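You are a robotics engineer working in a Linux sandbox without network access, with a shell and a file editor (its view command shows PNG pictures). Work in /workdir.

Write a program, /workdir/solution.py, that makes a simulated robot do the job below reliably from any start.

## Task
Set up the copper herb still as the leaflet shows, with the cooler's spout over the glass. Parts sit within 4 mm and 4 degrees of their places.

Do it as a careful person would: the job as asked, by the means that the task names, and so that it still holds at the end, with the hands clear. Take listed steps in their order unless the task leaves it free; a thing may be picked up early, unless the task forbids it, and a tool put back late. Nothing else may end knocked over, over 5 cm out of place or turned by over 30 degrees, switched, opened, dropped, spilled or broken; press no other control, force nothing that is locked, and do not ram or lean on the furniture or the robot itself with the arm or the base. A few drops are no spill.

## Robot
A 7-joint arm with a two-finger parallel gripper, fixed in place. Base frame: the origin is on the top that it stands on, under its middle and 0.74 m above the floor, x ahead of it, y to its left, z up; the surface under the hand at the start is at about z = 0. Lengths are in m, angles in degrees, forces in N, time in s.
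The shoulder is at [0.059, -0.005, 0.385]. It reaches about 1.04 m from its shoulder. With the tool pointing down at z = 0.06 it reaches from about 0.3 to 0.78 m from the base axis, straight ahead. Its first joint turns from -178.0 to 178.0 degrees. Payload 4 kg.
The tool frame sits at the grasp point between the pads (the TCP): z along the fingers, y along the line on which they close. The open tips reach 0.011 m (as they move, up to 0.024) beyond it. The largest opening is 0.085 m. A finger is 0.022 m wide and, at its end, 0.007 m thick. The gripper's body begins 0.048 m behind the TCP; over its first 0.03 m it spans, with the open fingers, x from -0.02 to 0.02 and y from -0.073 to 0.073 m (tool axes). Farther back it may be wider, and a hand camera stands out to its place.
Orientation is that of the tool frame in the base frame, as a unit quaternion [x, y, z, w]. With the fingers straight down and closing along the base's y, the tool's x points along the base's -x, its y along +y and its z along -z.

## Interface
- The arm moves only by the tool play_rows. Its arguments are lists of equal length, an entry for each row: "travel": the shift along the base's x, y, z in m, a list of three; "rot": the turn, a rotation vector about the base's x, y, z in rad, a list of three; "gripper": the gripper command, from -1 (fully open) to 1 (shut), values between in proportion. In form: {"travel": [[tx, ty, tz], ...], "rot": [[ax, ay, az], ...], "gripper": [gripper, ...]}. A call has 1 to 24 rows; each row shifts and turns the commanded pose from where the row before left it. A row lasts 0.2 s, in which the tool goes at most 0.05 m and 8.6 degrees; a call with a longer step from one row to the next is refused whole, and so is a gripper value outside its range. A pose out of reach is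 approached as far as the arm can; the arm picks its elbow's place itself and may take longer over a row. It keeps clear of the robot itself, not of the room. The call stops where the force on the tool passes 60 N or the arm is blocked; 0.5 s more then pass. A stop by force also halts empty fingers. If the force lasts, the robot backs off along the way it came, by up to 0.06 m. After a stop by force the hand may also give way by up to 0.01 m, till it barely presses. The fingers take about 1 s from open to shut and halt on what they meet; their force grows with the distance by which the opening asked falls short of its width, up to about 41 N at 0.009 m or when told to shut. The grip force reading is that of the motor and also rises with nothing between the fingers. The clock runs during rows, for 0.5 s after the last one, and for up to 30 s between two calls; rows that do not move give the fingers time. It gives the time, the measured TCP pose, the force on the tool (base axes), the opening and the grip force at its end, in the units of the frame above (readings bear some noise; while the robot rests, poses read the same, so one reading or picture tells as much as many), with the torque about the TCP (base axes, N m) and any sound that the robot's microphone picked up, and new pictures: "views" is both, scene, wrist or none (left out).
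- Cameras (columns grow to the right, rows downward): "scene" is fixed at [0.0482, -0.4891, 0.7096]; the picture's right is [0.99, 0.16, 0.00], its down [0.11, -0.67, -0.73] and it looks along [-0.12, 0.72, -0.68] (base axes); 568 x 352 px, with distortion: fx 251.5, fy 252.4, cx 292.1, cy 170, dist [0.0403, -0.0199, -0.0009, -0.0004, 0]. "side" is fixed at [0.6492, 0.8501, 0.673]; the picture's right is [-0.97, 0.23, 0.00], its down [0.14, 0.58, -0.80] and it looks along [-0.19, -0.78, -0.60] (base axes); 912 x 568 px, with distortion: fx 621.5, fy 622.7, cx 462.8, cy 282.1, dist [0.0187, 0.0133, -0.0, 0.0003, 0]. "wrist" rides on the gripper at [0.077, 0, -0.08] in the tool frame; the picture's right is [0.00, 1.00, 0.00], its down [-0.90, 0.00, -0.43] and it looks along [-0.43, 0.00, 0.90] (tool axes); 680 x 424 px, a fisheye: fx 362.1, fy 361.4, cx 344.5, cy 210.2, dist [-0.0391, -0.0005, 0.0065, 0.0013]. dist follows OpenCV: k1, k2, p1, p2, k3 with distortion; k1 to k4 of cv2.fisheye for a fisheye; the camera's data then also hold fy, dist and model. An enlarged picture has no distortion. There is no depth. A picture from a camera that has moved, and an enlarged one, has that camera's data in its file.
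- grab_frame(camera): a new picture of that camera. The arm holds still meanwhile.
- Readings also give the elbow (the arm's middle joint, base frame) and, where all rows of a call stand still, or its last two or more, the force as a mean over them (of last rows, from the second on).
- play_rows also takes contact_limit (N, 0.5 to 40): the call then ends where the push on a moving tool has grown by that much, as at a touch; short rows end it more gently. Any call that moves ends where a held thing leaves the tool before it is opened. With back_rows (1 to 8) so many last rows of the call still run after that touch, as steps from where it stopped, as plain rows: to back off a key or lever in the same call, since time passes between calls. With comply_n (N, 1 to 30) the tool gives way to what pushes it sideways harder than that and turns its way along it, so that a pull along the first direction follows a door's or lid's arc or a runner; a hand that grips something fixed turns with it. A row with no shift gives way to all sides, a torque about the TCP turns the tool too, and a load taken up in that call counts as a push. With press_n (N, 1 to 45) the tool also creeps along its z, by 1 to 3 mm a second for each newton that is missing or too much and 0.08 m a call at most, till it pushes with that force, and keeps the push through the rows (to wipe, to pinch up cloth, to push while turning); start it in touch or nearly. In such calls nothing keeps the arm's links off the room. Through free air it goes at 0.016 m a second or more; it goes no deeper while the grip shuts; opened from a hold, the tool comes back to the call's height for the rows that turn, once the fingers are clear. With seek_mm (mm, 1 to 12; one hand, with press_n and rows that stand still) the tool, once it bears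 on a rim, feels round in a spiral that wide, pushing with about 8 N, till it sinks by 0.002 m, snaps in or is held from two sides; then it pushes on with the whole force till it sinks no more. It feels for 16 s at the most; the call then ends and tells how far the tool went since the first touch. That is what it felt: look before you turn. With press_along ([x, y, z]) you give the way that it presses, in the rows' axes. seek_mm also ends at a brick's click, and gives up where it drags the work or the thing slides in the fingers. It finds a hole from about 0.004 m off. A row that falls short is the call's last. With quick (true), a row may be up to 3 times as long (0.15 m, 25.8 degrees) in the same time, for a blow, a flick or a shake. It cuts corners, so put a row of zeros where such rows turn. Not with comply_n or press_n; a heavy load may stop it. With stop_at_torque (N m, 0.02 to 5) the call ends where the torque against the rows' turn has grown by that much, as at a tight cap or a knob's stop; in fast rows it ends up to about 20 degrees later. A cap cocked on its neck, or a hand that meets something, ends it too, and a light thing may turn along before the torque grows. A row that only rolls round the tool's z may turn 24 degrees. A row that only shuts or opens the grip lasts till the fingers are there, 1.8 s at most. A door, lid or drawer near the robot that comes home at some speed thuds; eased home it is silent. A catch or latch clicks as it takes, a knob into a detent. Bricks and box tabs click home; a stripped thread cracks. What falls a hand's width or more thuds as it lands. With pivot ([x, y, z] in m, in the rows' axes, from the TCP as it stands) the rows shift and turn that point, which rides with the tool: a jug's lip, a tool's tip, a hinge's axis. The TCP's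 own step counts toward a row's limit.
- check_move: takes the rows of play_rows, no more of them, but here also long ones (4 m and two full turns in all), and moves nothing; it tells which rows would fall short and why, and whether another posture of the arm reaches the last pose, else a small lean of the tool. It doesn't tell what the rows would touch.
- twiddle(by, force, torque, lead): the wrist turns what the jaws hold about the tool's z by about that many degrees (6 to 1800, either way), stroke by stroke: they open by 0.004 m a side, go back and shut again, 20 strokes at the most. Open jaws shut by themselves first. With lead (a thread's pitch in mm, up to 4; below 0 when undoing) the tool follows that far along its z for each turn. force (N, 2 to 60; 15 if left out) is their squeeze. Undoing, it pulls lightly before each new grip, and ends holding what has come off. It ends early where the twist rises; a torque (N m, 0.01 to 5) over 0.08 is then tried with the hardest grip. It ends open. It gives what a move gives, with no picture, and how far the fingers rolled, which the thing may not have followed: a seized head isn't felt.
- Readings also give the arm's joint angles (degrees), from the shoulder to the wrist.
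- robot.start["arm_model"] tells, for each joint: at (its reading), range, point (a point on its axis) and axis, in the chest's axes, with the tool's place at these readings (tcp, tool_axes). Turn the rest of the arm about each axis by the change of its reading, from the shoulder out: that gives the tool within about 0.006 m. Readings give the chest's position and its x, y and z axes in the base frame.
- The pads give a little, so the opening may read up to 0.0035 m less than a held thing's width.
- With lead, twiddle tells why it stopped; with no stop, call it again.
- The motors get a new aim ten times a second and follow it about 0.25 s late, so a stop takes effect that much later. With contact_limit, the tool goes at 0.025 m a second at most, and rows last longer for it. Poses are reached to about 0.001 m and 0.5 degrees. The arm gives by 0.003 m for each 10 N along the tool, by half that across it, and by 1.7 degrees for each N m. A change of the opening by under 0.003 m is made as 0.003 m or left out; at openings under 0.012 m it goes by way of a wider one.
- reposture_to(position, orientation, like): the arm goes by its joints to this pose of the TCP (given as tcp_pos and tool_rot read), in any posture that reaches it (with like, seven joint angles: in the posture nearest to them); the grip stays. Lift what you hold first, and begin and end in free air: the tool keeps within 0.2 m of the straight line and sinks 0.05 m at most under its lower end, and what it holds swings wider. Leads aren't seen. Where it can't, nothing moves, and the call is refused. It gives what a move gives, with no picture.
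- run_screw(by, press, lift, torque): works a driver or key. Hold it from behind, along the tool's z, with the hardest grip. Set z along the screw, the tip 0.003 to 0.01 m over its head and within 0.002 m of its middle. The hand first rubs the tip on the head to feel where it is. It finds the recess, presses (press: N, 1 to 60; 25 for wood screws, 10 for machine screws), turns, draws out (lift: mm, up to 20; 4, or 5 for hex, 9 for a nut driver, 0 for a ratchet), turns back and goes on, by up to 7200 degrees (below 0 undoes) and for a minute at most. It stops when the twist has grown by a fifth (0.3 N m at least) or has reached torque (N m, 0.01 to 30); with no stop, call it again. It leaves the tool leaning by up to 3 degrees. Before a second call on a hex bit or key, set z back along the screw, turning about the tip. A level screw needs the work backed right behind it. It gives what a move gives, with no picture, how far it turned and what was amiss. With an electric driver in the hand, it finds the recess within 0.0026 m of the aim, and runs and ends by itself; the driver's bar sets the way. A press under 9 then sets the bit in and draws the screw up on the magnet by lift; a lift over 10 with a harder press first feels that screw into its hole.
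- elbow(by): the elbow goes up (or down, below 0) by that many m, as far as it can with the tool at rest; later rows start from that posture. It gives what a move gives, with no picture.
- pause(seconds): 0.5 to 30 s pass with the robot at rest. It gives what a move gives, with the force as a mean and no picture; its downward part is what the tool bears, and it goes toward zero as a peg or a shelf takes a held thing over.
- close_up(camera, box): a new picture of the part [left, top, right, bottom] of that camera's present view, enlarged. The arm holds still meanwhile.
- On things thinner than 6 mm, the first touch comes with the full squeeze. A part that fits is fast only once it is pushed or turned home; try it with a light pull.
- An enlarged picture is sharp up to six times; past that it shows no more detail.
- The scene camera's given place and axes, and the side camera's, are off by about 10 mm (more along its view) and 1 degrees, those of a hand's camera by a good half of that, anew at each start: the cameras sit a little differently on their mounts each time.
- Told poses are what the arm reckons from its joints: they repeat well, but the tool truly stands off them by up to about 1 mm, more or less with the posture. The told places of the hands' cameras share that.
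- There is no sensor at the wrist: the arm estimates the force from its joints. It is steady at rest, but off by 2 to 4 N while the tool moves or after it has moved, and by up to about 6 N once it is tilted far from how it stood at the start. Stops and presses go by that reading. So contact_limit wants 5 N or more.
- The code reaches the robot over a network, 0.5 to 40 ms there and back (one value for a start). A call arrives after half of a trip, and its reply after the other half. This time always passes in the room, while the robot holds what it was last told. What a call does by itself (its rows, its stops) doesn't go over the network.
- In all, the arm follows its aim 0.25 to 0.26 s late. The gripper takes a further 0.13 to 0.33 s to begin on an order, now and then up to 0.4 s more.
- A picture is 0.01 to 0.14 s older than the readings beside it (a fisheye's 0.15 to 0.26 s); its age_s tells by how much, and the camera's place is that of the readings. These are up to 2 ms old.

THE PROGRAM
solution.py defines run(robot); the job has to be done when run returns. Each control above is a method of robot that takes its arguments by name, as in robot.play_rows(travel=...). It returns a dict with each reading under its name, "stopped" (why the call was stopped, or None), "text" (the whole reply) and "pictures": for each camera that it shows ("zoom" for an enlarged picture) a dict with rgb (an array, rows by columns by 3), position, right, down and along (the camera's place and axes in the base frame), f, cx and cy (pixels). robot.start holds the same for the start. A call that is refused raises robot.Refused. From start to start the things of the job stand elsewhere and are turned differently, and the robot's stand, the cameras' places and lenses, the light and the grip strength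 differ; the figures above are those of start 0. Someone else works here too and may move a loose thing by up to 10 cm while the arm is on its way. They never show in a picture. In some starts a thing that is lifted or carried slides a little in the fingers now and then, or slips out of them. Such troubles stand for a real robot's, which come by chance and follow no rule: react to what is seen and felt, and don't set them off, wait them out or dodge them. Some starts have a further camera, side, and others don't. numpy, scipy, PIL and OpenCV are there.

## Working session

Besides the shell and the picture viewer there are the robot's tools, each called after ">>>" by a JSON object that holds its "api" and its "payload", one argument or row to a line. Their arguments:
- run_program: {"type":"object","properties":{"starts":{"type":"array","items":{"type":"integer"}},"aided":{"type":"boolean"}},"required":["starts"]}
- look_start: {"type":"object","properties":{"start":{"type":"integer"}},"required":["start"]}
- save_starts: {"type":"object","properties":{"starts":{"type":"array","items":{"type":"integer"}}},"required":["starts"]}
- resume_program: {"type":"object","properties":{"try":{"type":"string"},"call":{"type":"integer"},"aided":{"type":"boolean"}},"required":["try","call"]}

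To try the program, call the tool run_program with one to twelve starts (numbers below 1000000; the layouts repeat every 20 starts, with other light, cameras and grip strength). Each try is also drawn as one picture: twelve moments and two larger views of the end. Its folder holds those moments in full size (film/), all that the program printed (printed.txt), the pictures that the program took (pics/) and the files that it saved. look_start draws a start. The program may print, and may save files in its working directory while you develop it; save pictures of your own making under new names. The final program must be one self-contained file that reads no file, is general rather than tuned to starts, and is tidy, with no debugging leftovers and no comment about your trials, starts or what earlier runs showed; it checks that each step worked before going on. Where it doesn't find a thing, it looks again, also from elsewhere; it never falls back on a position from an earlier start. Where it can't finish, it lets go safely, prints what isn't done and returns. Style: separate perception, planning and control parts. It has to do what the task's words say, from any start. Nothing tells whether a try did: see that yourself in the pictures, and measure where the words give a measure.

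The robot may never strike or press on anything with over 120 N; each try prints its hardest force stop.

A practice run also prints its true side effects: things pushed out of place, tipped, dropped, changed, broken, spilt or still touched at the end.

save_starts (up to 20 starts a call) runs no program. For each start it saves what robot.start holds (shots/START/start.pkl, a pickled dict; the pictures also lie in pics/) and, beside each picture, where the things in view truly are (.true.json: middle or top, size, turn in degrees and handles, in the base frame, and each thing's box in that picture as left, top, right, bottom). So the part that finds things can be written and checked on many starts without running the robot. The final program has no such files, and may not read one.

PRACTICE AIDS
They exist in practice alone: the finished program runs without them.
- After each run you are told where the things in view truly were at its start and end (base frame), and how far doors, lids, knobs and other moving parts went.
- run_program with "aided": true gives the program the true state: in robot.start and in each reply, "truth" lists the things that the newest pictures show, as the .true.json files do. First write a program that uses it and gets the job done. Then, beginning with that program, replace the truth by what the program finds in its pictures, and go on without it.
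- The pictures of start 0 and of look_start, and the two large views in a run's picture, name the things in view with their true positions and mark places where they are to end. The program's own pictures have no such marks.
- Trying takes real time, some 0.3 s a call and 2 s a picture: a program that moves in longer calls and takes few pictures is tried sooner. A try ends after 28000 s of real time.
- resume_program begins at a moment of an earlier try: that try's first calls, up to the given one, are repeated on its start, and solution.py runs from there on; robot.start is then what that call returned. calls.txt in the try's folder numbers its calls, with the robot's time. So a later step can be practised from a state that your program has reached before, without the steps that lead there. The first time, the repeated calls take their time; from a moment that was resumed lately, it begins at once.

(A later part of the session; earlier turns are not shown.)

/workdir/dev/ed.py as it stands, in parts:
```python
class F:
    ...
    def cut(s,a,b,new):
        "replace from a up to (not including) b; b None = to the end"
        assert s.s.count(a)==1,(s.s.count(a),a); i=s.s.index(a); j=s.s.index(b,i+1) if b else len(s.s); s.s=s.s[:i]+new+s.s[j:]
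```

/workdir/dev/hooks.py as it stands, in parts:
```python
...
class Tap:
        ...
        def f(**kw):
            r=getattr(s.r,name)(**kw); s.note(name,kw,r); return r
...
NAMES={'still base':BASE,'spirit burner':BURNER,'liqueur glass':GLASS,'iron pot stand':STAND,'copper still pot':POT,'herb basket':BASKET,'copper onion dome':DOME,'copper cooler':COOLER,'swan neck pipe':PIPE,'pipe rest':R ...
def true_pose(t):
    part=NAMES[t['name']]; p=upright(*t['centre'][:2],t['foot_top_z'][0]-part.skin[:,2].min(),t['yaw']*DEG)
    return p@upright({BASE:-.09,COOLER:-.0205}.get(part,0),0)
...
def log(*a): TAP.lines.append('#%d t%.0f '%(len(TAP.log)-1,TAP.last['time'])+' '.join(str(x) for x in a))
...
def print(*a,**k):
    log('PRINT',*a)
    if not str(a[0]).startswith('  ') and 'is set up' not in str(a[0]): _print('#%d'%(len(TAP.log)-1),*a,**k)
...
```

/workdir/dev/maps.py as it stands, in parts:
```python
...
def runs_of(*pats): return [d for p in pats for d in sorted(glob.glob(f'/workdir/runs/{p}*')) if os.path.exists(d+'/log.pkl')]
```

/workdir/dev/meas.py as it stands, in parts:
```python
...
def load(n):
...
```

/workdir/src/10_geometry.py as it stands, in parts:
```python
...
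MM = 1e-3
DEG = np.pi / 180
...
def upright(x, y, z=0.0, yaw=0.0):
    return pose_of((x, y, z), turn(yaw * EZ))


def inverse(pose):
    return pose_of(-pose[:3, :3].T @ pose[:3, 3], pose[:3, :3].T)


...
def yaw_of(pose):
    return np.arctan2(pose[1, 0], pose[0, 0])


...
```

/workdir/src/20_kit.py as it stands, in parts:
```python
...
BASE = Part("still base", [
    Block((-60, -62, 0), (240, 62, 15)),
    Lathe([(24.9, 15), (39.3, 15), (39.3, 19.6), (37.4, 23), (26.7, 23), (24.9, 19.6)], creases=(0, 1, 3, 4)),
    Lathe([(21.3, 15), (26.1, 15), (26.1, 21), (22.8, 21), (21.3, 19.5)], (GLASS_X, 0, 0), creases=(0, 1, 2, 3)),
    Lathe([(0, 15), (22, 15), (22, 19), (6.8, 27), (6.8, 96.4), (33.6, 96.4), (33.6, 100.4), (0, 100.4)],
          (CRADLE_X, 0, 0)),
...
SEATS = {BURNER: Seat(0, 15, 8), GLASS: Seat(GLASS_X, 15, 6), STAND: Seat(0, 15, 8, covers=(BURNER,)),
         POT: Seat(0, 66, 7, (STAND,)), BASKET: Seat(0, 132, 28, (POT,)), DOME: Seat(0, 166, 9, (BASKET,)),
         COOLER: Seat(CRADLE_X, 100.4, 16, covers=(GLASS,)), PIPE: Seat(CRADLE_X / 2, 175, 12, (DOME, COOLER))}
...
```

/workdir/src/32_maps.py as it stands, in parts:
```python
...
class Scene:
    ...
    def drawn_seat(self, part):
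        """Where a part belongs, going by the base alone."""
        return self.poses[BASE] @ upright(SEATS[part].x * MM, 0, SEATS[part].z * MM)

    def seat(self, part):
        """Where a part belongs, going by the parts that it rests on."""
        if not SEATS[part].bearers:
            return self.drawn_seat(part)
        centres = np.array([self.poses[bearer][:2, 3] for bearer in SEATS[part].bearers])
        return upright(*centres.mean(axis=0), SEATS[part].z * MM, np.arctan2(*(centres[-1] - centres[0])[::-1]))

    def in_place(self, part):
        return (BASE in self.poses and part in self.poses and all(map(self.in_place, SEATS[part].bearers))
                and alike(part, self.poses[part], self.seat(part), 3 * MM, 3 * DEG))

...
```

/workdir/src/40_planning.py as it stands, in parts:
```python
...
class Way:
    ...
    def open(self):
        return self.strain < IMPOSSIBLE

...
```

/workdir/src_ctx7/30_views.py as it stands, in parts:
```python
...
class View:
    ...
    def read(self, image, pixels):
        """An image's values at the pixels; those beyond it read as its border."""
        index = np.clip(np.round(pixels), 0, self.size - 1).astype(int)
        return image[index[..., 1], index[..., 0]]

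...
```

```bash
cd /workdir && cat > dev/final.py <<'EOF'
"""true end errors against the base"""
exec(open('/workdir/dev/maps.py').read())
R={}
for d in runs_of(*sys.argv[1:]):
    L=pickle.load(open(d+'/log.pkl','rb')); T={}
    for e in L:
        for t in e.get('truth') or []:
            if t['name'] in NAMES: T[NAMES[t['name']]]=t
    if BASE not in T: continue
    B=true_pose(T[BASE]); out=[]
    for p,s in SEATS.items():
        if p not in T: continue
        rel=inverse(B@upright(s.x*MM,0,s.z*MM))@true_pose(T[p]); err=np.linalg.norm(rel[:3,3])/MM; yaw=0 if p.round else yaw_of(rel)/DEG
        if err<6 and abs(yaw)<6: R.setdefault(p.name,[]).append((err,abs(yaw),T[p]['tilt']))
        if err>2.8 or abs(yaw)>2.5 or T[p]['tilt']>2.5: out.append('%s %.1fmm %.1fdeg tilt %s'%(p.name,err,yaw,T[p]['tilt']))
    if out: print(d[-11:],'; '.join(out))
for n,a in R.items(): a=np.array(a); print('%-14s'%n,len(a),'mm',np.percentile(a[:,0],[50,90,100]),'yaw',np.percentile(a[:,1],[50,90,100]),'tilt max',a[:,2].max())
EOF
python dev/final.py 018 02 | cut -c1-170; python - <<'EOF'
import pickle
L=pickle.load(open('/workdir/runs/029_start24/log.pkl','rb'))
print([t for e in L for t in e.get('truth') or [] if t['name']=='copper cooler'][-1])
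EOF
```

```text
021_start45 pipe 216.1mm 20.0deg tilt 89
021_start57 pipe 460.3mm -134.0deg tilt 94
022_start61 glass 2.8mm 0.0deg tilt 0; pot 2.9mm 0.0deg tilt 0; herb basket 2.9mm 0.0deg tilt 0
022_start65 pipe 197.9mm 46.0deg tilt 94
025_start70 dome 3.2mm 0.0deg tilt 0
028_start20 cooler 0.9mm -18.0deg tilt 0
028_start22 dome 974.7mm 0.0deg tilt 120; cooler 319.4mm -66.0deg tilt 90; pipe 344.3mm -88.0deg tilt 0
028_start24 cooler 114.7mm -38.0deg tilt 89; pipe 268.8mm 171.0deg tilt 0
028_start29 herb basket 2.9mm 0.0deg tilt 0
spirit burner  42 mm [1.   1.38 1.61] yaw [0. 0. 0.] tilt max 0.0
glass          42 mm [1.06 1.99 2.82] yaw [0. 0. 0.] tilt max 0.0
pot stand      42 mm [1.03 1.61 2.26] yaw [0. 0. 0.] tilt max 0.0
pot            42 mm [1.15 2.13 2.87] yaw [0. 0. 0.] tilt max 0.0
herb basket    42 mm [1.42 2.35 2.94] yaw [0. 0. 0.] tilt max 0.0
dome           41 mm [1.13 2.26 3.22] yaw [0. 0. 0.] tilt max 0.0
cooler         39 mm [1.   1.38 2.17] yaw [0. 1. 2.] tilt max 0.0
pipe           37 mm [1.1  1.77 2.06] yaw [0. 1. 2.] tilt max 0.0
{'name': 'copper cooler', 'centre': [0.516, 0.226, 0.153], 'size': [0.099, 0.058, 0.105], 'yaw': 39.0, 'tilt': 0, 'foot_top_z': [0.1, 0.205]}
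```

```bash
cd /workdir && PYTHONPATH=dev python - <<'EOF'
from ed import F
with F('src/32_maps.py') as f:
    f.cut('''        """Where a part belongs, going by the parts that it rests on."""''','''    def in_place(''','''        """Where a part belongs, going by the parts that it rests on; in the stack, their play isn't let to add up."""
        drawn, centres = self.drawn_seat(part), np.array([self.poses[bearer][:2, 3] for bearer in SEATS[part].bearers])
        if len(centres) == 2:
            return upright(*centres.mean(axis=0), drawn[2, 3], np.arctan2(*(centres[1] - centres[0])[::-1]))
        return upright(*0.6 * centres[0] + 0.4 * drawn[:2, 3], drawn[2, 3]) if len(centres) else drawn

''')
EOF
grep -n 'def upright' -A3 src/10_geometry.py; ./mk.sh dev
```

```text
45:def upright(x, y, z=0.0, yaw=0.0):
46-    return pose_of((x, y, z), turn(yaw * EZ))
47-
48-
2272 solution.py
```

>>> {"api": "run_program", "payload": {
  "starts": [26,27,28,31,32,33,35,36,37,38,39,40],
  "aided": true
}}

```text
start 26: the program ran to its end; ended at 535 s after 278 calls; force stops 0; side effects: none; picture: runs/030_start26/film.png
truly, at the start (base frame, m): still base middle [0.164, 0.322, 0.058], turned 124.0 degrees; spirit burner middle [0.352, 0.652, 0.02], turned -157.0 degrees; iron pot stand middle [0.125, 0.562, 0.029], turned 179.0 degrees; copper still pot middle [0.41, 0.53, 0.047], turned -170.0 degrees; herb basket middle [0.269, 0.592, 0.022], turned -88.0 degrees; copper onion dome middle [0.216, -0.074, 0.044], turned 28.0 degrees; liqueur glass middle [0.429, 0.33, 0.034], turned -70.0 degrees; copper cooler middle [0.356, 0.1, 0.053], turned -25.0 degrees; swan neck pipe middle [0.35, 0.301, 0.074], turned -90.0 degrees; leaflet middle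 [0.619, 0.353, 0.133], turned -86.0 degrees; pipe rest middle [0.35, 0.301, 0.04], turned -90.0 degrees; lid middle [0.65, 0.02, 0.167], turned -90.0 degrees
truly, at the end (base frame, m): still base middle [0.164, 0.322, 0.058], turned 124.0 degrees; spirit burner middle [0.214, 0.249, 0.035], turned 59.0 degrees; iron pot stand middle [0.214, 0.248, 0.044], turned 154.0 degrees; copper still pot middle [0.214, 0.247, 0.113], turned 115.0 degrees; herb basket middle [0.213, 0.247, 0.154], turned -132.0 degrees; copper onion dome middle [0.213, 0.247, 0.21], turned 118.0 degrees; liqueur glass middle [0.102, 0.415, 0.049], turned -111.0 degrees; copper cooler middle [0.128, 0.376, 0.153], turned 123.0 degrees; swan neck pipe middle [0.176, 0.303, 0.249], turned 123.0 degrees; pipe rest middle [0.35, 0.301, 0.04], turned -90.0 degrees
#51 Setback: the spirit burner is not where it should be.

start 27: the program ran to its end; ended at 636 s after 313 calls; force stops 0; side effects: none; picture: runs/030_start27/film.png
truly, at the start (base frame, m): still base middle [0.331, -0.157, 0.058], turned 69.0 degrees; spirit burner middle [0.235, 0.357, 0.02], turned -150.0 degrees; iron pot stand middle [0.169, 0.218, 0.029], turned 128.0 degrees; copper still pot middle [0.408, 0.19, 0.047], turned -48.0 degrees; herb basket middle [0.302, 0.262, 0.022], turned -65.0 degrees; copper onion dome middle [0.672, -0.271, 0.044], turned -167.0 degrees; liqueur glass middle [0.623, -0.111, 0.034], turned -20.0 degrees; copper cooler middle [0.506, -0.308, 0.053], turned -81.0 degrees; swan neck pipe middle [0.521, -0.006, 0.074], turned -62.0 degrees; leaflet middle [0.692, 0.23, 0.133], turned -47.0 degrees; pipe rest middle [0.521, -0.006, 0.04], turned -62.0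 degrees
truly, at the end (base frame, m): still base middle [0.331, -0.157, 0.058], turned 69.0 degrees; spirit burner middle [0.299, -0.242, 0.035], turned -95.0 degrees; iron pot stand middle [0.299, -0.242, 0.044], turned 93.0 degrees; copper still pot middle [0.299, -0.242, 0.113], turned -139.0 degrees; herb basket middle [0.299, -0.242, 0.154], turned -36.0 degrees; copper onion dome middle [0.299, -0.241, 0.21], turned -151.0 degrees; liqueur glass middle [0.37, -0.053, 0.049], turned -56.0 degrees; copper cooler middle [0.353, -0.096, 0.153], turned 70.0 degrees; swan neck pipe middle [0.322, -0.179, 0.249], turned 69.0 degrees

start 28: the program ran to its end; ended at 588 s after 308 calls; force stops 0; side effects: none; picture: runs/030_start28/film.png
truly, at the start (base frame, m): still base middle [0.435, -0.116, 0.058], turned 129.0 degrees; spirit burner middle [0.336, 0.072, 0.02], turned -51.0 degrees; iron pot stand middle [0.272, 0.143, 0.029], turned 56.0 degrees; copper still pot middle [0.463, 0.143, 0.047], turned 33.0 degrees; herb basket middle [0.347, 0.22, 0.022], turned -35.0 degrees; copper onion dome middle [0.591, -0.273, 0.044], turned 38.0 degrees; liqueur glass middle [0.655, -0.353, 0.034], turned 65.0 degrees; copper cooler middle [0.717, -0.095, 0.053], turned -157.0 degrees; swan neck pipe middle [0.55, -0.035, 0.074], turned -55.0 degrees; pipe rest middle [0.55, -0.036, 0.04], turned -55.0 degrees
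truly, at the end (base frame, m): still base middle [0.435, -0.116, 0.058], turned 129.0 degrees; spirit burner middle [0.491, -0.186, 0.035], turned -88.0 degrees; iron pot stand middle [0.491, -0.187, 0.044], turned 65.0 degrees; copper still pot middle [0.491, -0.186, 0.113], turned -12.0 degrees; herb basket middle [0.49, -0.185, 0.154], turned -50.0 degrees; copper onion dome middle [0.49, -0.186, 0.21], turned 42.0 degrees; liqueur glass middle [0.365, -0.028, 0.049], turned -71.0 degrees; copper cooler middle [0.394, -0.064, 0.153], turned 129.0 degrees; swan neck pipe middle [0.448, -0.133, 0.249], turned 129.0 degrees; pipe rest middle [0.55, -0.036, 0.04], turned -55.0 degrees
#69 Setback: the spirit burner slipped out of the fingers.

start 31: the program ran to its end; ended at 566 s after 292 calls; force stops 0; side effects: none; picture: runs/030_start31/film.png
truly, at the start (base frame, m): still base middle [0.399, 0.156, 0.058], turned 142.0 degrees; spirit burner middle [0.487, 0.246, 0.02], turned -145.0 degrees; iron pot stand middle [0.63, 0.366, 0.029], turned 137.0 degrees; copper still pot middle [0.669, 0.095, 0.047], turned -137.0 degrees; herb basket middle [0.762, 0.214, 0.022], turned 179.0 degrees; copper onion dome middle [0.4, -0.186, 0.044], turned -38.0 degrees; liqueur glass middle [0.362, -0.092, 0.034], turned -122.0 degrees; copper cooler middle [0.229, -0.172, 0.053], turned -23.0 degrees; swan neck pipe middle [0.553, -0.05, 0.074], turned -105.0 degrees; pipe rest middle [0.553, -0.05, 0.04], turned -105.0 degrees
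truly, at the end (base frame, m): still base middle [0.399, 0.156, 0.058], turned 142.0 degrees; spirit burner middle [0.471, 0.101, 0.035], turned -168.0 degrees; iron pot stand middle [0.47, 0.101, 0.044], turned 131.0 degrees; copper still pot middle [0.471, 0.101, 0.113], turned -168.0 degrees; herb basket middle [0.471, 0.102, 0.154], turned 119.0 degrees; copper onion dome middle [0.471, 0.101, 0.21], turned -8.0 degrees; liqueur glass middle [0.311, 0.224, 0.049], turned 35.0 degrees; copper cooler middle [0.347, 0.196, 0.153], turned 142.0 degrees; swan neck pipe middle [0.417, 0.142, 0.249], turned 142.0 degrees
#133 Setback: the pot is not where it should be.

start 32: the program ran to its end; ended at 724 s after 362 calls; force stops 0; side effects: none; picture: runs/030_start32/film.png
truly, at the start (base frame, m): still base middle [0.598, 0.188, 0.058], turned 97.0 degrees; spirit burner middle [0.411, 0.222, 0.02], turned 79.0 degrees; iron pot stand middle [0.212, 0.347, 0.029], turned 92.0 degrees; copper still pot middle [0.358, 0.396, 0.047], turned 103.0 degrees; herb basket middle [0.294, 0.21, 0.022], turned 23.0 degrees; copper onion dome middle [0.883, 0.203, 0.044], turned -72.0 degrees; liqueur glass middle [0.728, 0.215, 0.034], turned 126.0 degrees; copper cooler middle [0.713, 0.452, 0.053], turned -148.0 degrees; swan neck pipe middle [0.533, 0.414, 0.074], turned -2.0 degrees; pipe rest middle [0.533, 0.414, 0.04], turned -2.0 degrees; ball of twine middle [0.01, 0.38, 0.035], turned 0.0 degrees
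truly, at the end (base frame, m): still base middle [0.598, 0.188, 0.058], turned 97.0 degrees; spirit burner middle [0.609, 0.099, 0.035], turned 56.0 degrees; iron pot stand middle [0.609, 0.099, 0.044], turned 24.0 degrees; copper still pot middle [0.609, 0.1, 0.113], turned 66.0 degrees; herb basket middle [0.609, 0.099, 0.154], turned -22.0 degrees; copper onion dome middle [0.61, 0.098, 0.21], turned -117.0 degrees; liqueur glass middle [0.583, 0.3, 0.049], turned 88.0 degrees; copper cooler middle [0.591, 0.254, 0.153], turned 94.0 degrees; swan neck pipe middle [0.602, 0.166, 0.249], turned 97.0 degrees
#134 Setback: the pot slipped out of the fingers.
#174 Setback: the pot is not where it should be.
#293 Setback: the cooler sits off its place.

start 33: the program ran to its end; ended at 500 s after 260 calls; force stops 0; side effects: none; picture: runs/030_start33/film.png
truly, at the start (base frame, m): still base middle [0.412, -0.146, 0.058], turned 51.0 degrees; spirit burner middle [0.189, -0.018, 0.02], turned 179.0 degrees; iron pot stand middle [0.185, 0.226, 0.029], turned 57.0 degrees; copper still pot middle [0.371, 0.128, 0.047], turned -44.0 degrees; herb basket middle [0.277, 0.291, 0.022], turned 96.0 degrees; copper onion dome middle [0.635, -0.358, 0.044], turned 63.0 degrees; liqueur glass middle [0.562, -0.193, 0.034], turned -16.0 degrees; copper cooler middle [0.677, -0.139, 0.053], turned -125.0 degrees; swan neck pipe middle [0.535, 0.053, 0.074], turned -44.0 degrees; leaflet middle [0.642, 0.201, 0.133], turned -43.0 degrees; pipe rest middle [0.535, 0.053, 0.04], turned -44.0 degrees
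truly, at the end (base frame, m): still base middle [0.412, -0.146, 0.058], turned 51.0 degrees; spirit burner middle [0.355, -0.216, 0.035], turned 154.0 degrees; iron pot stand middle [0.356, -0.217, 0.044], turned 78.0 degrees; copper still pot middle [0.355, -0.216, 0.113], turned -104.0 degrees; herb basket middle [0.355, -0.217, 0.154], turned -99.0 degrees; copper onion dome middle [0.356, -0.217, 0.21], turned 63.0 degrees; liqueur glass middle [0.483, -0.059, 0.049], turned 5.0 degrees; copper cooler middle [0.454, -0.096, 0.153], turned 51.0 degrees; swan neck pipe middle [0.399, -0.164, 0.249], turned 51.0 degrees

start 35: the program ran to its end; ended at 510 s after 265 calls; force stops 0; side effects: none; picture: runs/030_start35/film.png
truly, at the start (base frame, m): still base middle [0.338, -0.135, 0.058], turned -96.0 degrees; spirit burner middle [0.26, 0.082, 0.02], turned -97.0 degrees; iron pot stand middle [0.208, 0.188, 0.029], turned -70.0 degrees; copper still pot middle [0.428, 0.178, 0.047], turned -55.0 degrees; herb basket middle [0.296, 0.273, 0.022], turned -172.0 degrees; copper onion dome middle [0.756, -0.256, 0.044], turned 164.0 degrees; liqueur glass middle [0.582, 0.075, 0.034], turned -8.0 degrees; copper cooler middle [0.634, -0.174, 0.053], turned 93.0 degrees; swan neck pipe middle [0.539, -0.024, 0.074], turned -33.0 degrees; pipe rest middle [0.539, -0.024, 0.04], turned -33.0 degrees
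truly, at the end (base frame, m): still base middle [0.338, -0.135, 0.058], turned -96.0 degrees; spirit burner middle [0.347, -0.046, 0.035], turned 2.0 degrees; iron pot stand middle [0.346, -0.045, 0.044], turned -136.0 degrees; copper still pot middle [0.346, -0.045, 0.113], turned -70.0 degrees; herb basket middle [0.346, -0.045, 0.154], turned -173.0 degrees; copper onion dome middle [0.346, -0.045, 0.21], turned 74.0 degrees; liqueur glass middle [0.327, -0.246, 0.049], turned 2.0 degrees; copper cooler middle [0.332, -0.2, 0.153], turned -96.0 degrees; swan neck pipe middle [0.34, -0.112, 0.249], turned -95.0 degrees; pipe rest middle [0.539, -0.024, 0.04], turned -33.0 degrees

start 36: the program ran to its end; ended at 536 s after 278 calls; force stops 0; side effects: none; picture: runs/030_start36/film.png
truly, at the start (base frame, m): still base middle [0.567, 0.154, 0.058], turned 97.0 degrees; spirit burner middle [0.368, 0.163, 0.02], turned 161.0 degrees; iron pot stand middle [0.182, 0.274, 0.029], turned -93.0 degrees; copper still pot middle [0.323, 0.387, 0.047], turned -175.0 degrees; herb basket middle [0.191, 0.406, 0.022], turned -21.0 degrees; copper onion dome middle [0.858, 0.218, 0.044], turned -21.0 degrees; liqueur glass middle [0.741, 0.254, 0.034], turned 13.0 degrees; copper cooler middle [0.691, 0.445, 0.053], turned 95.0 degrees; swan neck pipe middle [0.533, 0.4, 0.074], turned 13.0 degrees
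truly, at the end (base frame, m): still base middle [0.567, 0.154, 0.058], turned 97.0 degrees; spirit burner middle [0.579, 0.065, 0.035], turned 169.0 degrees; iron pot stand middle [0.579, 0.064, 0.044], turned -85.0 degrees; copper still pot middle [0.579, 0.064, 0.113], turned 139.0 degrees; herb basket middle [0.579, 0.064, 0.154], turned 100.0 degrees; copper onion dome middle [0.579, 0.065, 0.21], turned -81.0 degrees; liqueur glass middle [0.554, 0.265, 0.049], turned -39.0 degrees; copper cooler middle [0.56, 0.219, 0.153], turned 97.0 degrees; swan neck pipe middle [0.571, 0.132, 0.249], turned 97.0 degrees
#121 Setback: the pot is not where it should be.

start 37: the program ran to its end; ended at 485 s after 253 calls; force stops 0; side effects: none; picture: runs/030_start37/film.png
truly, at the start (base frame, m): still base middle [0.496, 0.152, 0.058], turned 74.0 degrees; spirit burner middle [0.328, 0.298, 0.02], turned 75.0 degrees; iron pot stand middle [0.18, 0.23, 0.029], turned -108.0 degrees; copper still pot middle [0.269, 0.412, 0.047], turned 6.0 degrees; herb basket middle [0.101, 0.338, 0.022], turned 177.0 degrees; copper onion dome middle [0.734, 0.315, 0.044], turned -112.0 degrees; liqueur glass middle [0.72, 0.167, 0.034], turned -172.0 degrees; copper cooler middle [0.615, 0.449, 0.053], turned 175.0 degrees; swan neck pipe middle [0.455, 0.429, 0.074], turned -5.0 degrees; wicker basket middle [-0.01, 0.61, 0.065], turned 2.0 degrees; ball of twine middle [-0.09, 0.38, 0.035], turned 0.0 degrees; leaflet middle [0.437, 0.598, 0.133], turned 1.0 degrees; pipe rest middle [0.455, 0.429, 0.04], turned -5.0 degrees
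truly, at the end (base frame, m): still base middle [0.496, 0.152, 0.058], turned 74.0 degrees; spirit burner middle [0.471, 0.066, 0.035], turned 29.0 degrees; iron pot stand middle [0.471, 0.064, 0.044], turned -49.0 degrees; copper still pot middle [0.472, 0.064, 0.113], turned -114.0 degrees; herb basket middle [0.471, 0.065, 0.154], turned 163.0 degrees; copper onion dome middle [0.472, 0.065, 0.21], turned -172.0 degrees; liqueur glass middle [0.526, 0.26, 0.049], turned 158.0 degrees; copper cooler middle [0.515, 0.215, 0.153], turned 74.0 degrees; swan neck pipe middle [0.491, 0.13, 0.249], turned 74.0 degrees

start 38: the program ran to its end; ended at 508 s after 267 calls; force stops 0; side effects: none; picture: runs/030_start38/film.png
truly, at the start (base frame, m): still base middle [0.447, -0.142, 0.058], turned -20.0 degrees; spirit burner middle [0.191, -0.067, 0.02], turned -113.0 degrees; iron pot stand middle [0.331, 0.063, 0.029], turned 41.0 degrees; copper still pot middle [0.461, 0.142, 0.047], turned -44.0 degrees; herb basket middle [0.27, 0.318, 0.022], turned 33.0 degrees; copper onion dome middle [0.757, -0.315, 0.044], turned -61.0 degrees; liqueur glass middle [0.589, -0.311, 0.034], turned 99.0 degrees; copper cooler middle [0.708, -0.106, 0.053], turned 142.0 degrees; swan neck pipe middle [0.573, 0.021, 0.074], turned -37.0 degrees; pipe rest middle [0.573, 0.021, 0.04], turned -37.0 degrees; leaflet middle [0.744, 0.153, 0.133], turned -50.0 degrees
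truly, at the end (base frame, m): still base middle [0.447, -0.142, 0.058], turned -20.0 degrees; spirit burner middle [0.362, -0.11, 0.035], turned 179.0 degrees; iron pot stand middle [0.362, -0.11, 0.044], turned -23.0 degrees; copper still pot middle [0.362, -0.11, 0.113], turned -89.0 degrees; herb basket middle [0.363, -0.111, 0.154], turned 138.0 degrees; copper onion dome middle [0.363, -0.111, 0.21], turned 59.0 degrees; liqueur glass middle [0.551, -0.181, 0.049], turned 109.0 degrees; copper cooler middle [0.508, -0.164, 0.153], turned -20.0 degrees; swan neck pipe middle [0.426, -0.134, 0.249], turned -20.0 degrees

start 39: the program ran to its end; ended at 795 s after 402 calls; force stops 0; side effects: none; picture: runs/030_start39/film.png
truly, at the start (base frame, m): still base middle [0.5, -0.21, 0.058], turned 180.0 degrees; spirit burner middle [0.913, -0.233, 0.02], turned -170.0 degrees; iron pot stand middle [0.743, -0.136, 0.029], turned 175.0 degrees; copper still pot middle [0.665, -0.343, 0.047], turned 0.0 degrees; herb basket middle [0.781, -0.247, 0.022], turned -19.0 degrees; copper onion dome middle [0.165, -0.298, 0.044], turned 28.0 degrees; liqueur glass middle [0.284, -0.261, 0.034], turned -46.0 degrees; copper cooler middle [0.267, -0.072, 0.053], turned 117.0 degrees; swan neck pipe middle [0.458, -0.352, 0.074], turned 170.0 degrees; pipe rest middle [0.458, -0.352, 0.04], turned 170.0 degrees; leaflet middle [0.535, -0.543, 0.133], turned -174.0 degrees
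truly, at the end (base frame, m): still base middle [0.5, -0.21, 0.058], turned 180.0 degrees; spirit burner middle [0.59, -0.211, 0.035], turned 117.0 degrees; iron pot stand middle [0.59, -0.21, 0.044], turned 161.0 degrees; copper still pot middle [0.591, -0.21, 0.113], turned 15.0 degrees; herb basket middle [0.59, -0.21, 0.154], turned -39.0 degrees; copper onion dome middle [0.591, -0.21, 0.21], turned 16.0 degrees; liqueur glass middle [0.388, -0.21, 0.049], turned -31.0 degrees; copper cooler middle [0.435, -0.21, 0.153], turned -179.0 degrees; swan neck pipe middle [0.524, -0.21, 0.249], turned -180.0 degrees; pipe rest middle [0.458, -0.352, 0.04], turned 170.0 degrees; leaflet middle [0.535, -0.543, 0.133], turned -174.0 degrees
#50 Setback: the spirit burner is not where it should be.
#187 Setback: the herb basket slipped out of the fingers.
#289 Setback: the dome slipped out of the fingers.

start 40: the program ran to its end; ended at 656 s after 330 calls; force stops 0; side effects: none; picture: runs/030_start40/film.png
truly, at the start (base frame, m): still base middle [0.355, 0.136, 0.058], turned 127.0 degrees; spirit burner middle [0.512, 0.245, 0.02], turned -6.0 degrees; iron pot stand middle [0.684, 0.347, 0.029], turned -154.0 degrees; copper still pot middle [0.68, 0.142, 0.047], turned -151.0 degrees; herb basket middle [0.811, 0.286, 0.022], turned -132.0 degrees; copper onion dome middle [0.153, -0.149, 0.044], turned 145.0 degrees; liqueur glass middle [0.231, -0.259, 0.034], turned 147.0 degrees; copper cooler middle [0.391, -0.158, 0.053], turned -104.0 degrees; swan neck pipe middle [0.546, -0.008, 0.074], turned -136.0 degrees; pipe rest middle [0.546, -0.008, 0.04], turned -136.0 degrees
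truly, at the end (base frame, m): still base middle [0.355, 0.136, 0.058], turned 127.0 degrees; spirit burner middle [0.409, 0.064, 0.035], turned -27.0 degrees; iron pot stand middle [0.409, 0.065, 0.044], turned -104.0 degrees; copper still pot middle [0.409, 0.065, 0.113], turned -166.0 degrees; herb basket middle [0.409, 0.064, 0.154], turned 123.0 degrees; copper onion dome middle [0.409, 0.064, 0.21], turned -110.0 degrees; liqueur glass middle [0.288, 0.226, 0.049], turned -115.0 degrees; copper cooler middle [0.317, 0.189, 0.153], turned 127.0 degrees; swan neck pipe middle [0.37, 0.119, 0.249], turned 126.0 degrees
#128 Setback: the pot stand slipped out of the fingers.
```

```bash
cd /workdir && rm -rf src_ctx8 && cp -r src src_ctx8; python dev/final.py 030 | cut -c1-150 | head -12; python dev/summ.py 030 | cut -c1-150 | grep -v 'under still' | head -70
```

```text
030_start32 cooler 1.0mm -3.0deg tilt 0
spirit burner  12 mm [0.83 1.28 1.65] yaw [0. 0. 0.] tilt max 0.0
glass          12 mm [0.87 1.41 1.59] yaw [0. 0. 0.] tilt max 0.0
pot stand      12 mm [1.12 1.47 1.5 ] yaw [0. 0. 0.] tilt max 0.0
pot            12 mm [1.08 1.48 1.69] yaw [0. 0. 0.] tilt max 0.0
herb basket    12 mm [1.06 1.75 1.89] yaw [0. 0. 0.] tilt max 0.0
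dome           12 mm [1.12 1.48 1.64] yaw [0. 0. 0.] tilt max 0.0
cooler         12 mm [1.   1.26 1.63] yaw [0. 1. 3.] tilt max 0.0
pipe           12 mm [1.26 1.49 1.75] yaw [0. 1. 1.] tilt max 0.0
030_start26
   #47 t102 open spirit burner e0.01 c0.06 n216 lean 0.0 err [-35.7 -42.8  -0. ] yaw 0.0 tilt 0
   #51 t113 PRINT Setback: the spirit burner is not where it should be.
   #278 t535 review dome e0.37 c0.92 n478 lean 0.3 err [1.7 1.2 2.4] yaw 0.0 tilt 0 change [ 0.  -1.3  2.1] [ 0.1 -0.3 -0. ]
030_start27
   #45 t86 cand pot e0.19 c0.95 n986 lean 0.0 err [-0.7  1.   0. ] yaw 0.0 tilt 0
   #51 t100 cand cooler e0.15 c0.81 n1000 lean 0.0 err [0.5 0.2 0. ] yaw 0.9 tilt 0
   #60 t120 cand pipe e0.21 c0.88 n669 lean 0.0 err [0.2 1.3 0. ] yaw 0.9 tilt 0
   #66 t133 cand pot stand e0.21 c0.85 n1769 lean 0.0 err [-1.2  0.4  0. ] yaw 0.0 tilt 0
   #75 t154 cand herb basket e0.20 c0.66 n724 lean 0.0 err [-0.1  0.8  0. ] yaw 0.0 tilt 0
   #89 t189 tight spirit burner 62.9
030_start28
   #27 t44 REFUSED it found no way there; nothing moved
   #69 t144 PRINT Setback: the spirit burner slipped out of the fingers.
   #267 t512 plan pipe cost 14.8 depth 12 lean 0>0 tool 25>25
   #287 t552 above pipe e0.48 c0.98 n120 lean 0.3 err [ 0.3 -0.4  1.6] yaw -0.4 tilt 1 change [1.7 1.2 2.3] [-0.2 -0.2 -0.3]
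030_start31
   #129 t247 open pot e0.03 c0.40 n369 lean 0.0 err [-18.9  48.4  -0.1] yaw 0.0 tilt 0
   #133 t258 PRINT Setback: the pot is not where it should be.
   #292 t566 review glass e0.25 c0.89 n470 lean 2.4 err [ 0.8  1.2 -0.6] yaw 0.0 tilt 0 change [ 0.5 -1.2 -0.9] [-2.4 -0.4  0. ]
030_start32
   #35 t55 cand cooler e0.21 c0.96 n874 lean 0.0 err [1.  2.7 0. ] yaw -0.5 tilt 0
   #134 t255 PRINT Setback: the pot slipped out of the fingers.
   #170 t344 open pot e0.02 c0.21 n371 lean 0.0 err [ 14.  -79.9  -0.5] yaw 0.0 tilt 0
   #174 t355 PRINT Setback: the pot is not where it should be.
   #282 t565 above cooler e0.51 c0.79 n306 lean 3.9 err [-1.2 -0.4  0.1] yaw 3.8 tilt 4 change [ 1.1  0.9 -9.5] [-2.1  2.8  0.7]
   #285 t567 above cooler e0.51 c0.68 n305 lean 0.2 err [-1.3  0.5  0.3] yaw 3.0 tilt 0 change [ 0. -0.  0.] [-0. -0. -0.]
   #293 t581 PRINT Setback: the cooler sits off its place.
   #322 t651 plan pipe cost 12.2 depth 12 lean 0>0 tool 26>26
   #362 t724 review pot stand e0.38 c0.96 n318 lean 0.7 err [0.5 1.  2. ] yaw 0.0 tilt 0 change [-0.5  0.4  2.2] [ 0.7  0.1 -0. ]
030_start33
   #148 t290 plan herb basket cost 13.6 depth 28 lean 0>0 tool 34>34
030_start35
   #98 t209 above glass e0.34 c0.14 n266 lean 0.2 err [0.9 0.2 0.4] yaw 0.0 tilt 0 change [-0. -0.  0.] [-0.   0.1 -0. ]
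030_start36
   #10 t22 REFUSED it found no way there; nothing moved
   #117 t223 open pot e0.02 c0.47 n379 lean 0.0 err [27.9 59.7 -0.1] yaw 0.0 tilt 0
   #121 t234 PRINT Setback: the pot is not where it should be.
030_start37
030_start38
   #136 t250 tight herb basket 63.7
   #172 t355 touch herb basket [ 0.2 -0.5 26.5] [-0.9 -0.1  0.8] True
030_start39
   #40 t73 found herb basket e0.32 c0.75 n833 lean 0.0 err [ 2.9 -0.1  0. ] yaw 0.0 tilt 0
   #46 t103 hover spirit burner e0.01 c0.00 n239 lean 0.0 err [21.5 71.1  0. ] yaw 0.0 tilt 0
   #50 t114 PRINT Setback: the spirit burner is not where it should be.
   #187 t375 PRINT Setback: the herb basket slipped out of the fingers.
   #226 t460 plan herb basket cost 13.2 depth 0 lean 81>0 tool 37>44
   #289 t573 PRINT Setback: the dome slipped out of the fingers.
   #381 t760 above pipe e0.56 c1.00 n173 lean 1.6 err [-0.  -0.8  3.7] yaw -0.3 tilt 1 change [ 4.6 -0.2 -3.1] [ 0.5  1.6 -1.1]
030_start40
   #47 t82 cand pot e0.21 c0.96 n1145 lean 0.0 err [-1.   0.5  0. ] yaw 0.0 tilt 0
   #53 t100 cand cooler e0.19 c0.88 n975 lean 0.0 err [0.2 1.1 0. ] yaw -0.1 tilt 0
   #60 t118 found herb basket e0.24 c0.72 n859 lean 0.0 err [1.  2.6 0. ] yaw 0.0 tilt 0
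   #75 t155 above spirit burner e0.62 c0.79 n180 lean 0.2 err [0.7 0.7 1.5] yaw 0.0 tilt 0 change [ 0.6  0.1 -4.8] [ 0.3  0.1 -0. ]
   #128 t252 PRINT Setback: the pot stand slipped out of the fingers.
   #276 t545 touch cooler [-0.1 -0.5 12.4] [ 2.3  1.3 -0.7] True
   #313 t621 touch pipe [ 0.1 -0.1  2.6] [-1.1  0.1 -0.1] True
   #330 t656 review glass e0.19 c0.84 n583 lean 0.4 err [-0.1  0.8  0.9] yaw 0.0 tilt 0 change [ 0.9 -0.7  0.5] [-0.4  0.1  0. ]
```

```bash
cd /workdir && grep -E 'cooler|spout' runs/030_start32/log.txt | cut -c1-170 | tail -32
```

```text
#35 t55 PRINT       cooler 4 [(0.13, 0.2, 0.95, 0), (0.04, 0.1, 0.0, 0), (0.01, 0.04, 0.0, 0), (0.01, 0.09, 0.0, 0)]
#35 t55 cand cooler e0.21 c0.96 n874 lean 0.0 err [1.  2.7 0. ] yaw -0.5 tilt 0
#44 t79 found cooler e0.41 c0.96 n731 lean 0.0 err [-0.2  0.4  0. ] yaw -0.3 tilt 0
#264 t528 plan cooler cost 10.7 depth 16 lean 0>0 tool 24>24 
#271 t546 hover cooler e0.52 c1.00 n281 lean 0.0 err [-0.1 -0.2 -0.2] yaw -0.1 tilt 0
#271 t546    hand spout e0.62 c1.00 n36
#274 t552 open cooler e0.52 c0.76 n348 lean 0.0 err [-0.1 -0.3 -0.1] yaw -0.7 tilt 0
#274 t552    hand spout e0.00 c0.00 n0
#277 t555 shut cooler e0.50 c0.79 n293 lean 0.0 err [-0.  -0.2  0. ] yaw -0.7 tilt 0
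#277 t555    hand spout e0.00 c0.00 n0
#282 t565 above cooler e0.51 c0.79 n306 lean 3.9 err [-1.2 -0.4  0.1] yaw 3.8 tilt 4 change [ 1.1  0.9 -9.5] [-2.1  2.8  0.7]
#285 t567 above cooler e0.51 c0.68 n305 lean 0.2 err [-1.3  0.5  0.3] yaw 3.0 tilt 0 change [ 0. -0.  0.] [-0. -0. -0.]
#289 t574 touch cooler [ 0.2 -0.1 -0.2] [-0.6  0.9 -0.9] True
#293 t581 done cooler e0.49 c0.93 n312 lean 0.0 err [ 0.2 -0.1  0.2] yaw 0.1 tilt 0
#293 t581    hand spout e0.67 c1.00 n38
#293 t581 PRINT Setback: the cooler sits off its place.
#310 t612 PRINT       cooler 101 [(0.28, 0.31, 0.95, 0), (0.27, 0.31, 0.96, 0), (0.25, 0.31, 0.95, 0), (0.24, 0.31, 0.96, 0), (0.18, 0.25, 0.85, 124)]
#310 t612 cand cooler e0.33 c0.96 n994 lean 0.0 err [ 1.9 -1.  -1.3] yaw -0.5 tilt 0
#322 t651 found cooler e0.43 c0.84 n1091 lean 0.0 err [ 0.1 -0.2  0.1] yaw 0.7 tilt 0
#362 t724 review cooler e0.46 c0.91 n835 lean 0.1 err [0.3 0.1 0.5] yaw -0.0 tilt 0 change [ 0.3 -0.3  0.3] [ 0.1  0.  -0.7]
#362 t724    hand spout e0.64 c1.00 n60
```

```bash
cd /workdir && ls && wc -l src/*.py && cat mk.sh
```

```text
dev
fallen.pkl
mk.sh
pics
runs
shots
solution.py
src
src_ctx2
src_ctx3
src_ctx5a
src_ctx6
src_ctx7
src_ctx8
start0
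tools_dump.py
v
   259 src/10_geometry.py
   149 src/20_kit.py
   155 src/30_views.py
   205 src/31_fitting.py
   360 src/32_maps.py
   605 src/40_planning.py
    79 src/50_arm.py
   412 src/60_job.py
  2224 total
#!/bin/bash
# mk.sh dev [extra.py] | final
cd /workdir
if [ "$1" = dev ]; then cat src/[1-6]*.py dev/hooks.py $2 > solution.py; else cat src/[1-6]*.py | grep -v '# DEV' > solution.py; fi
python -c "import ast;ast.parse(open('solution.py').read())" && wc -l solution.py
```

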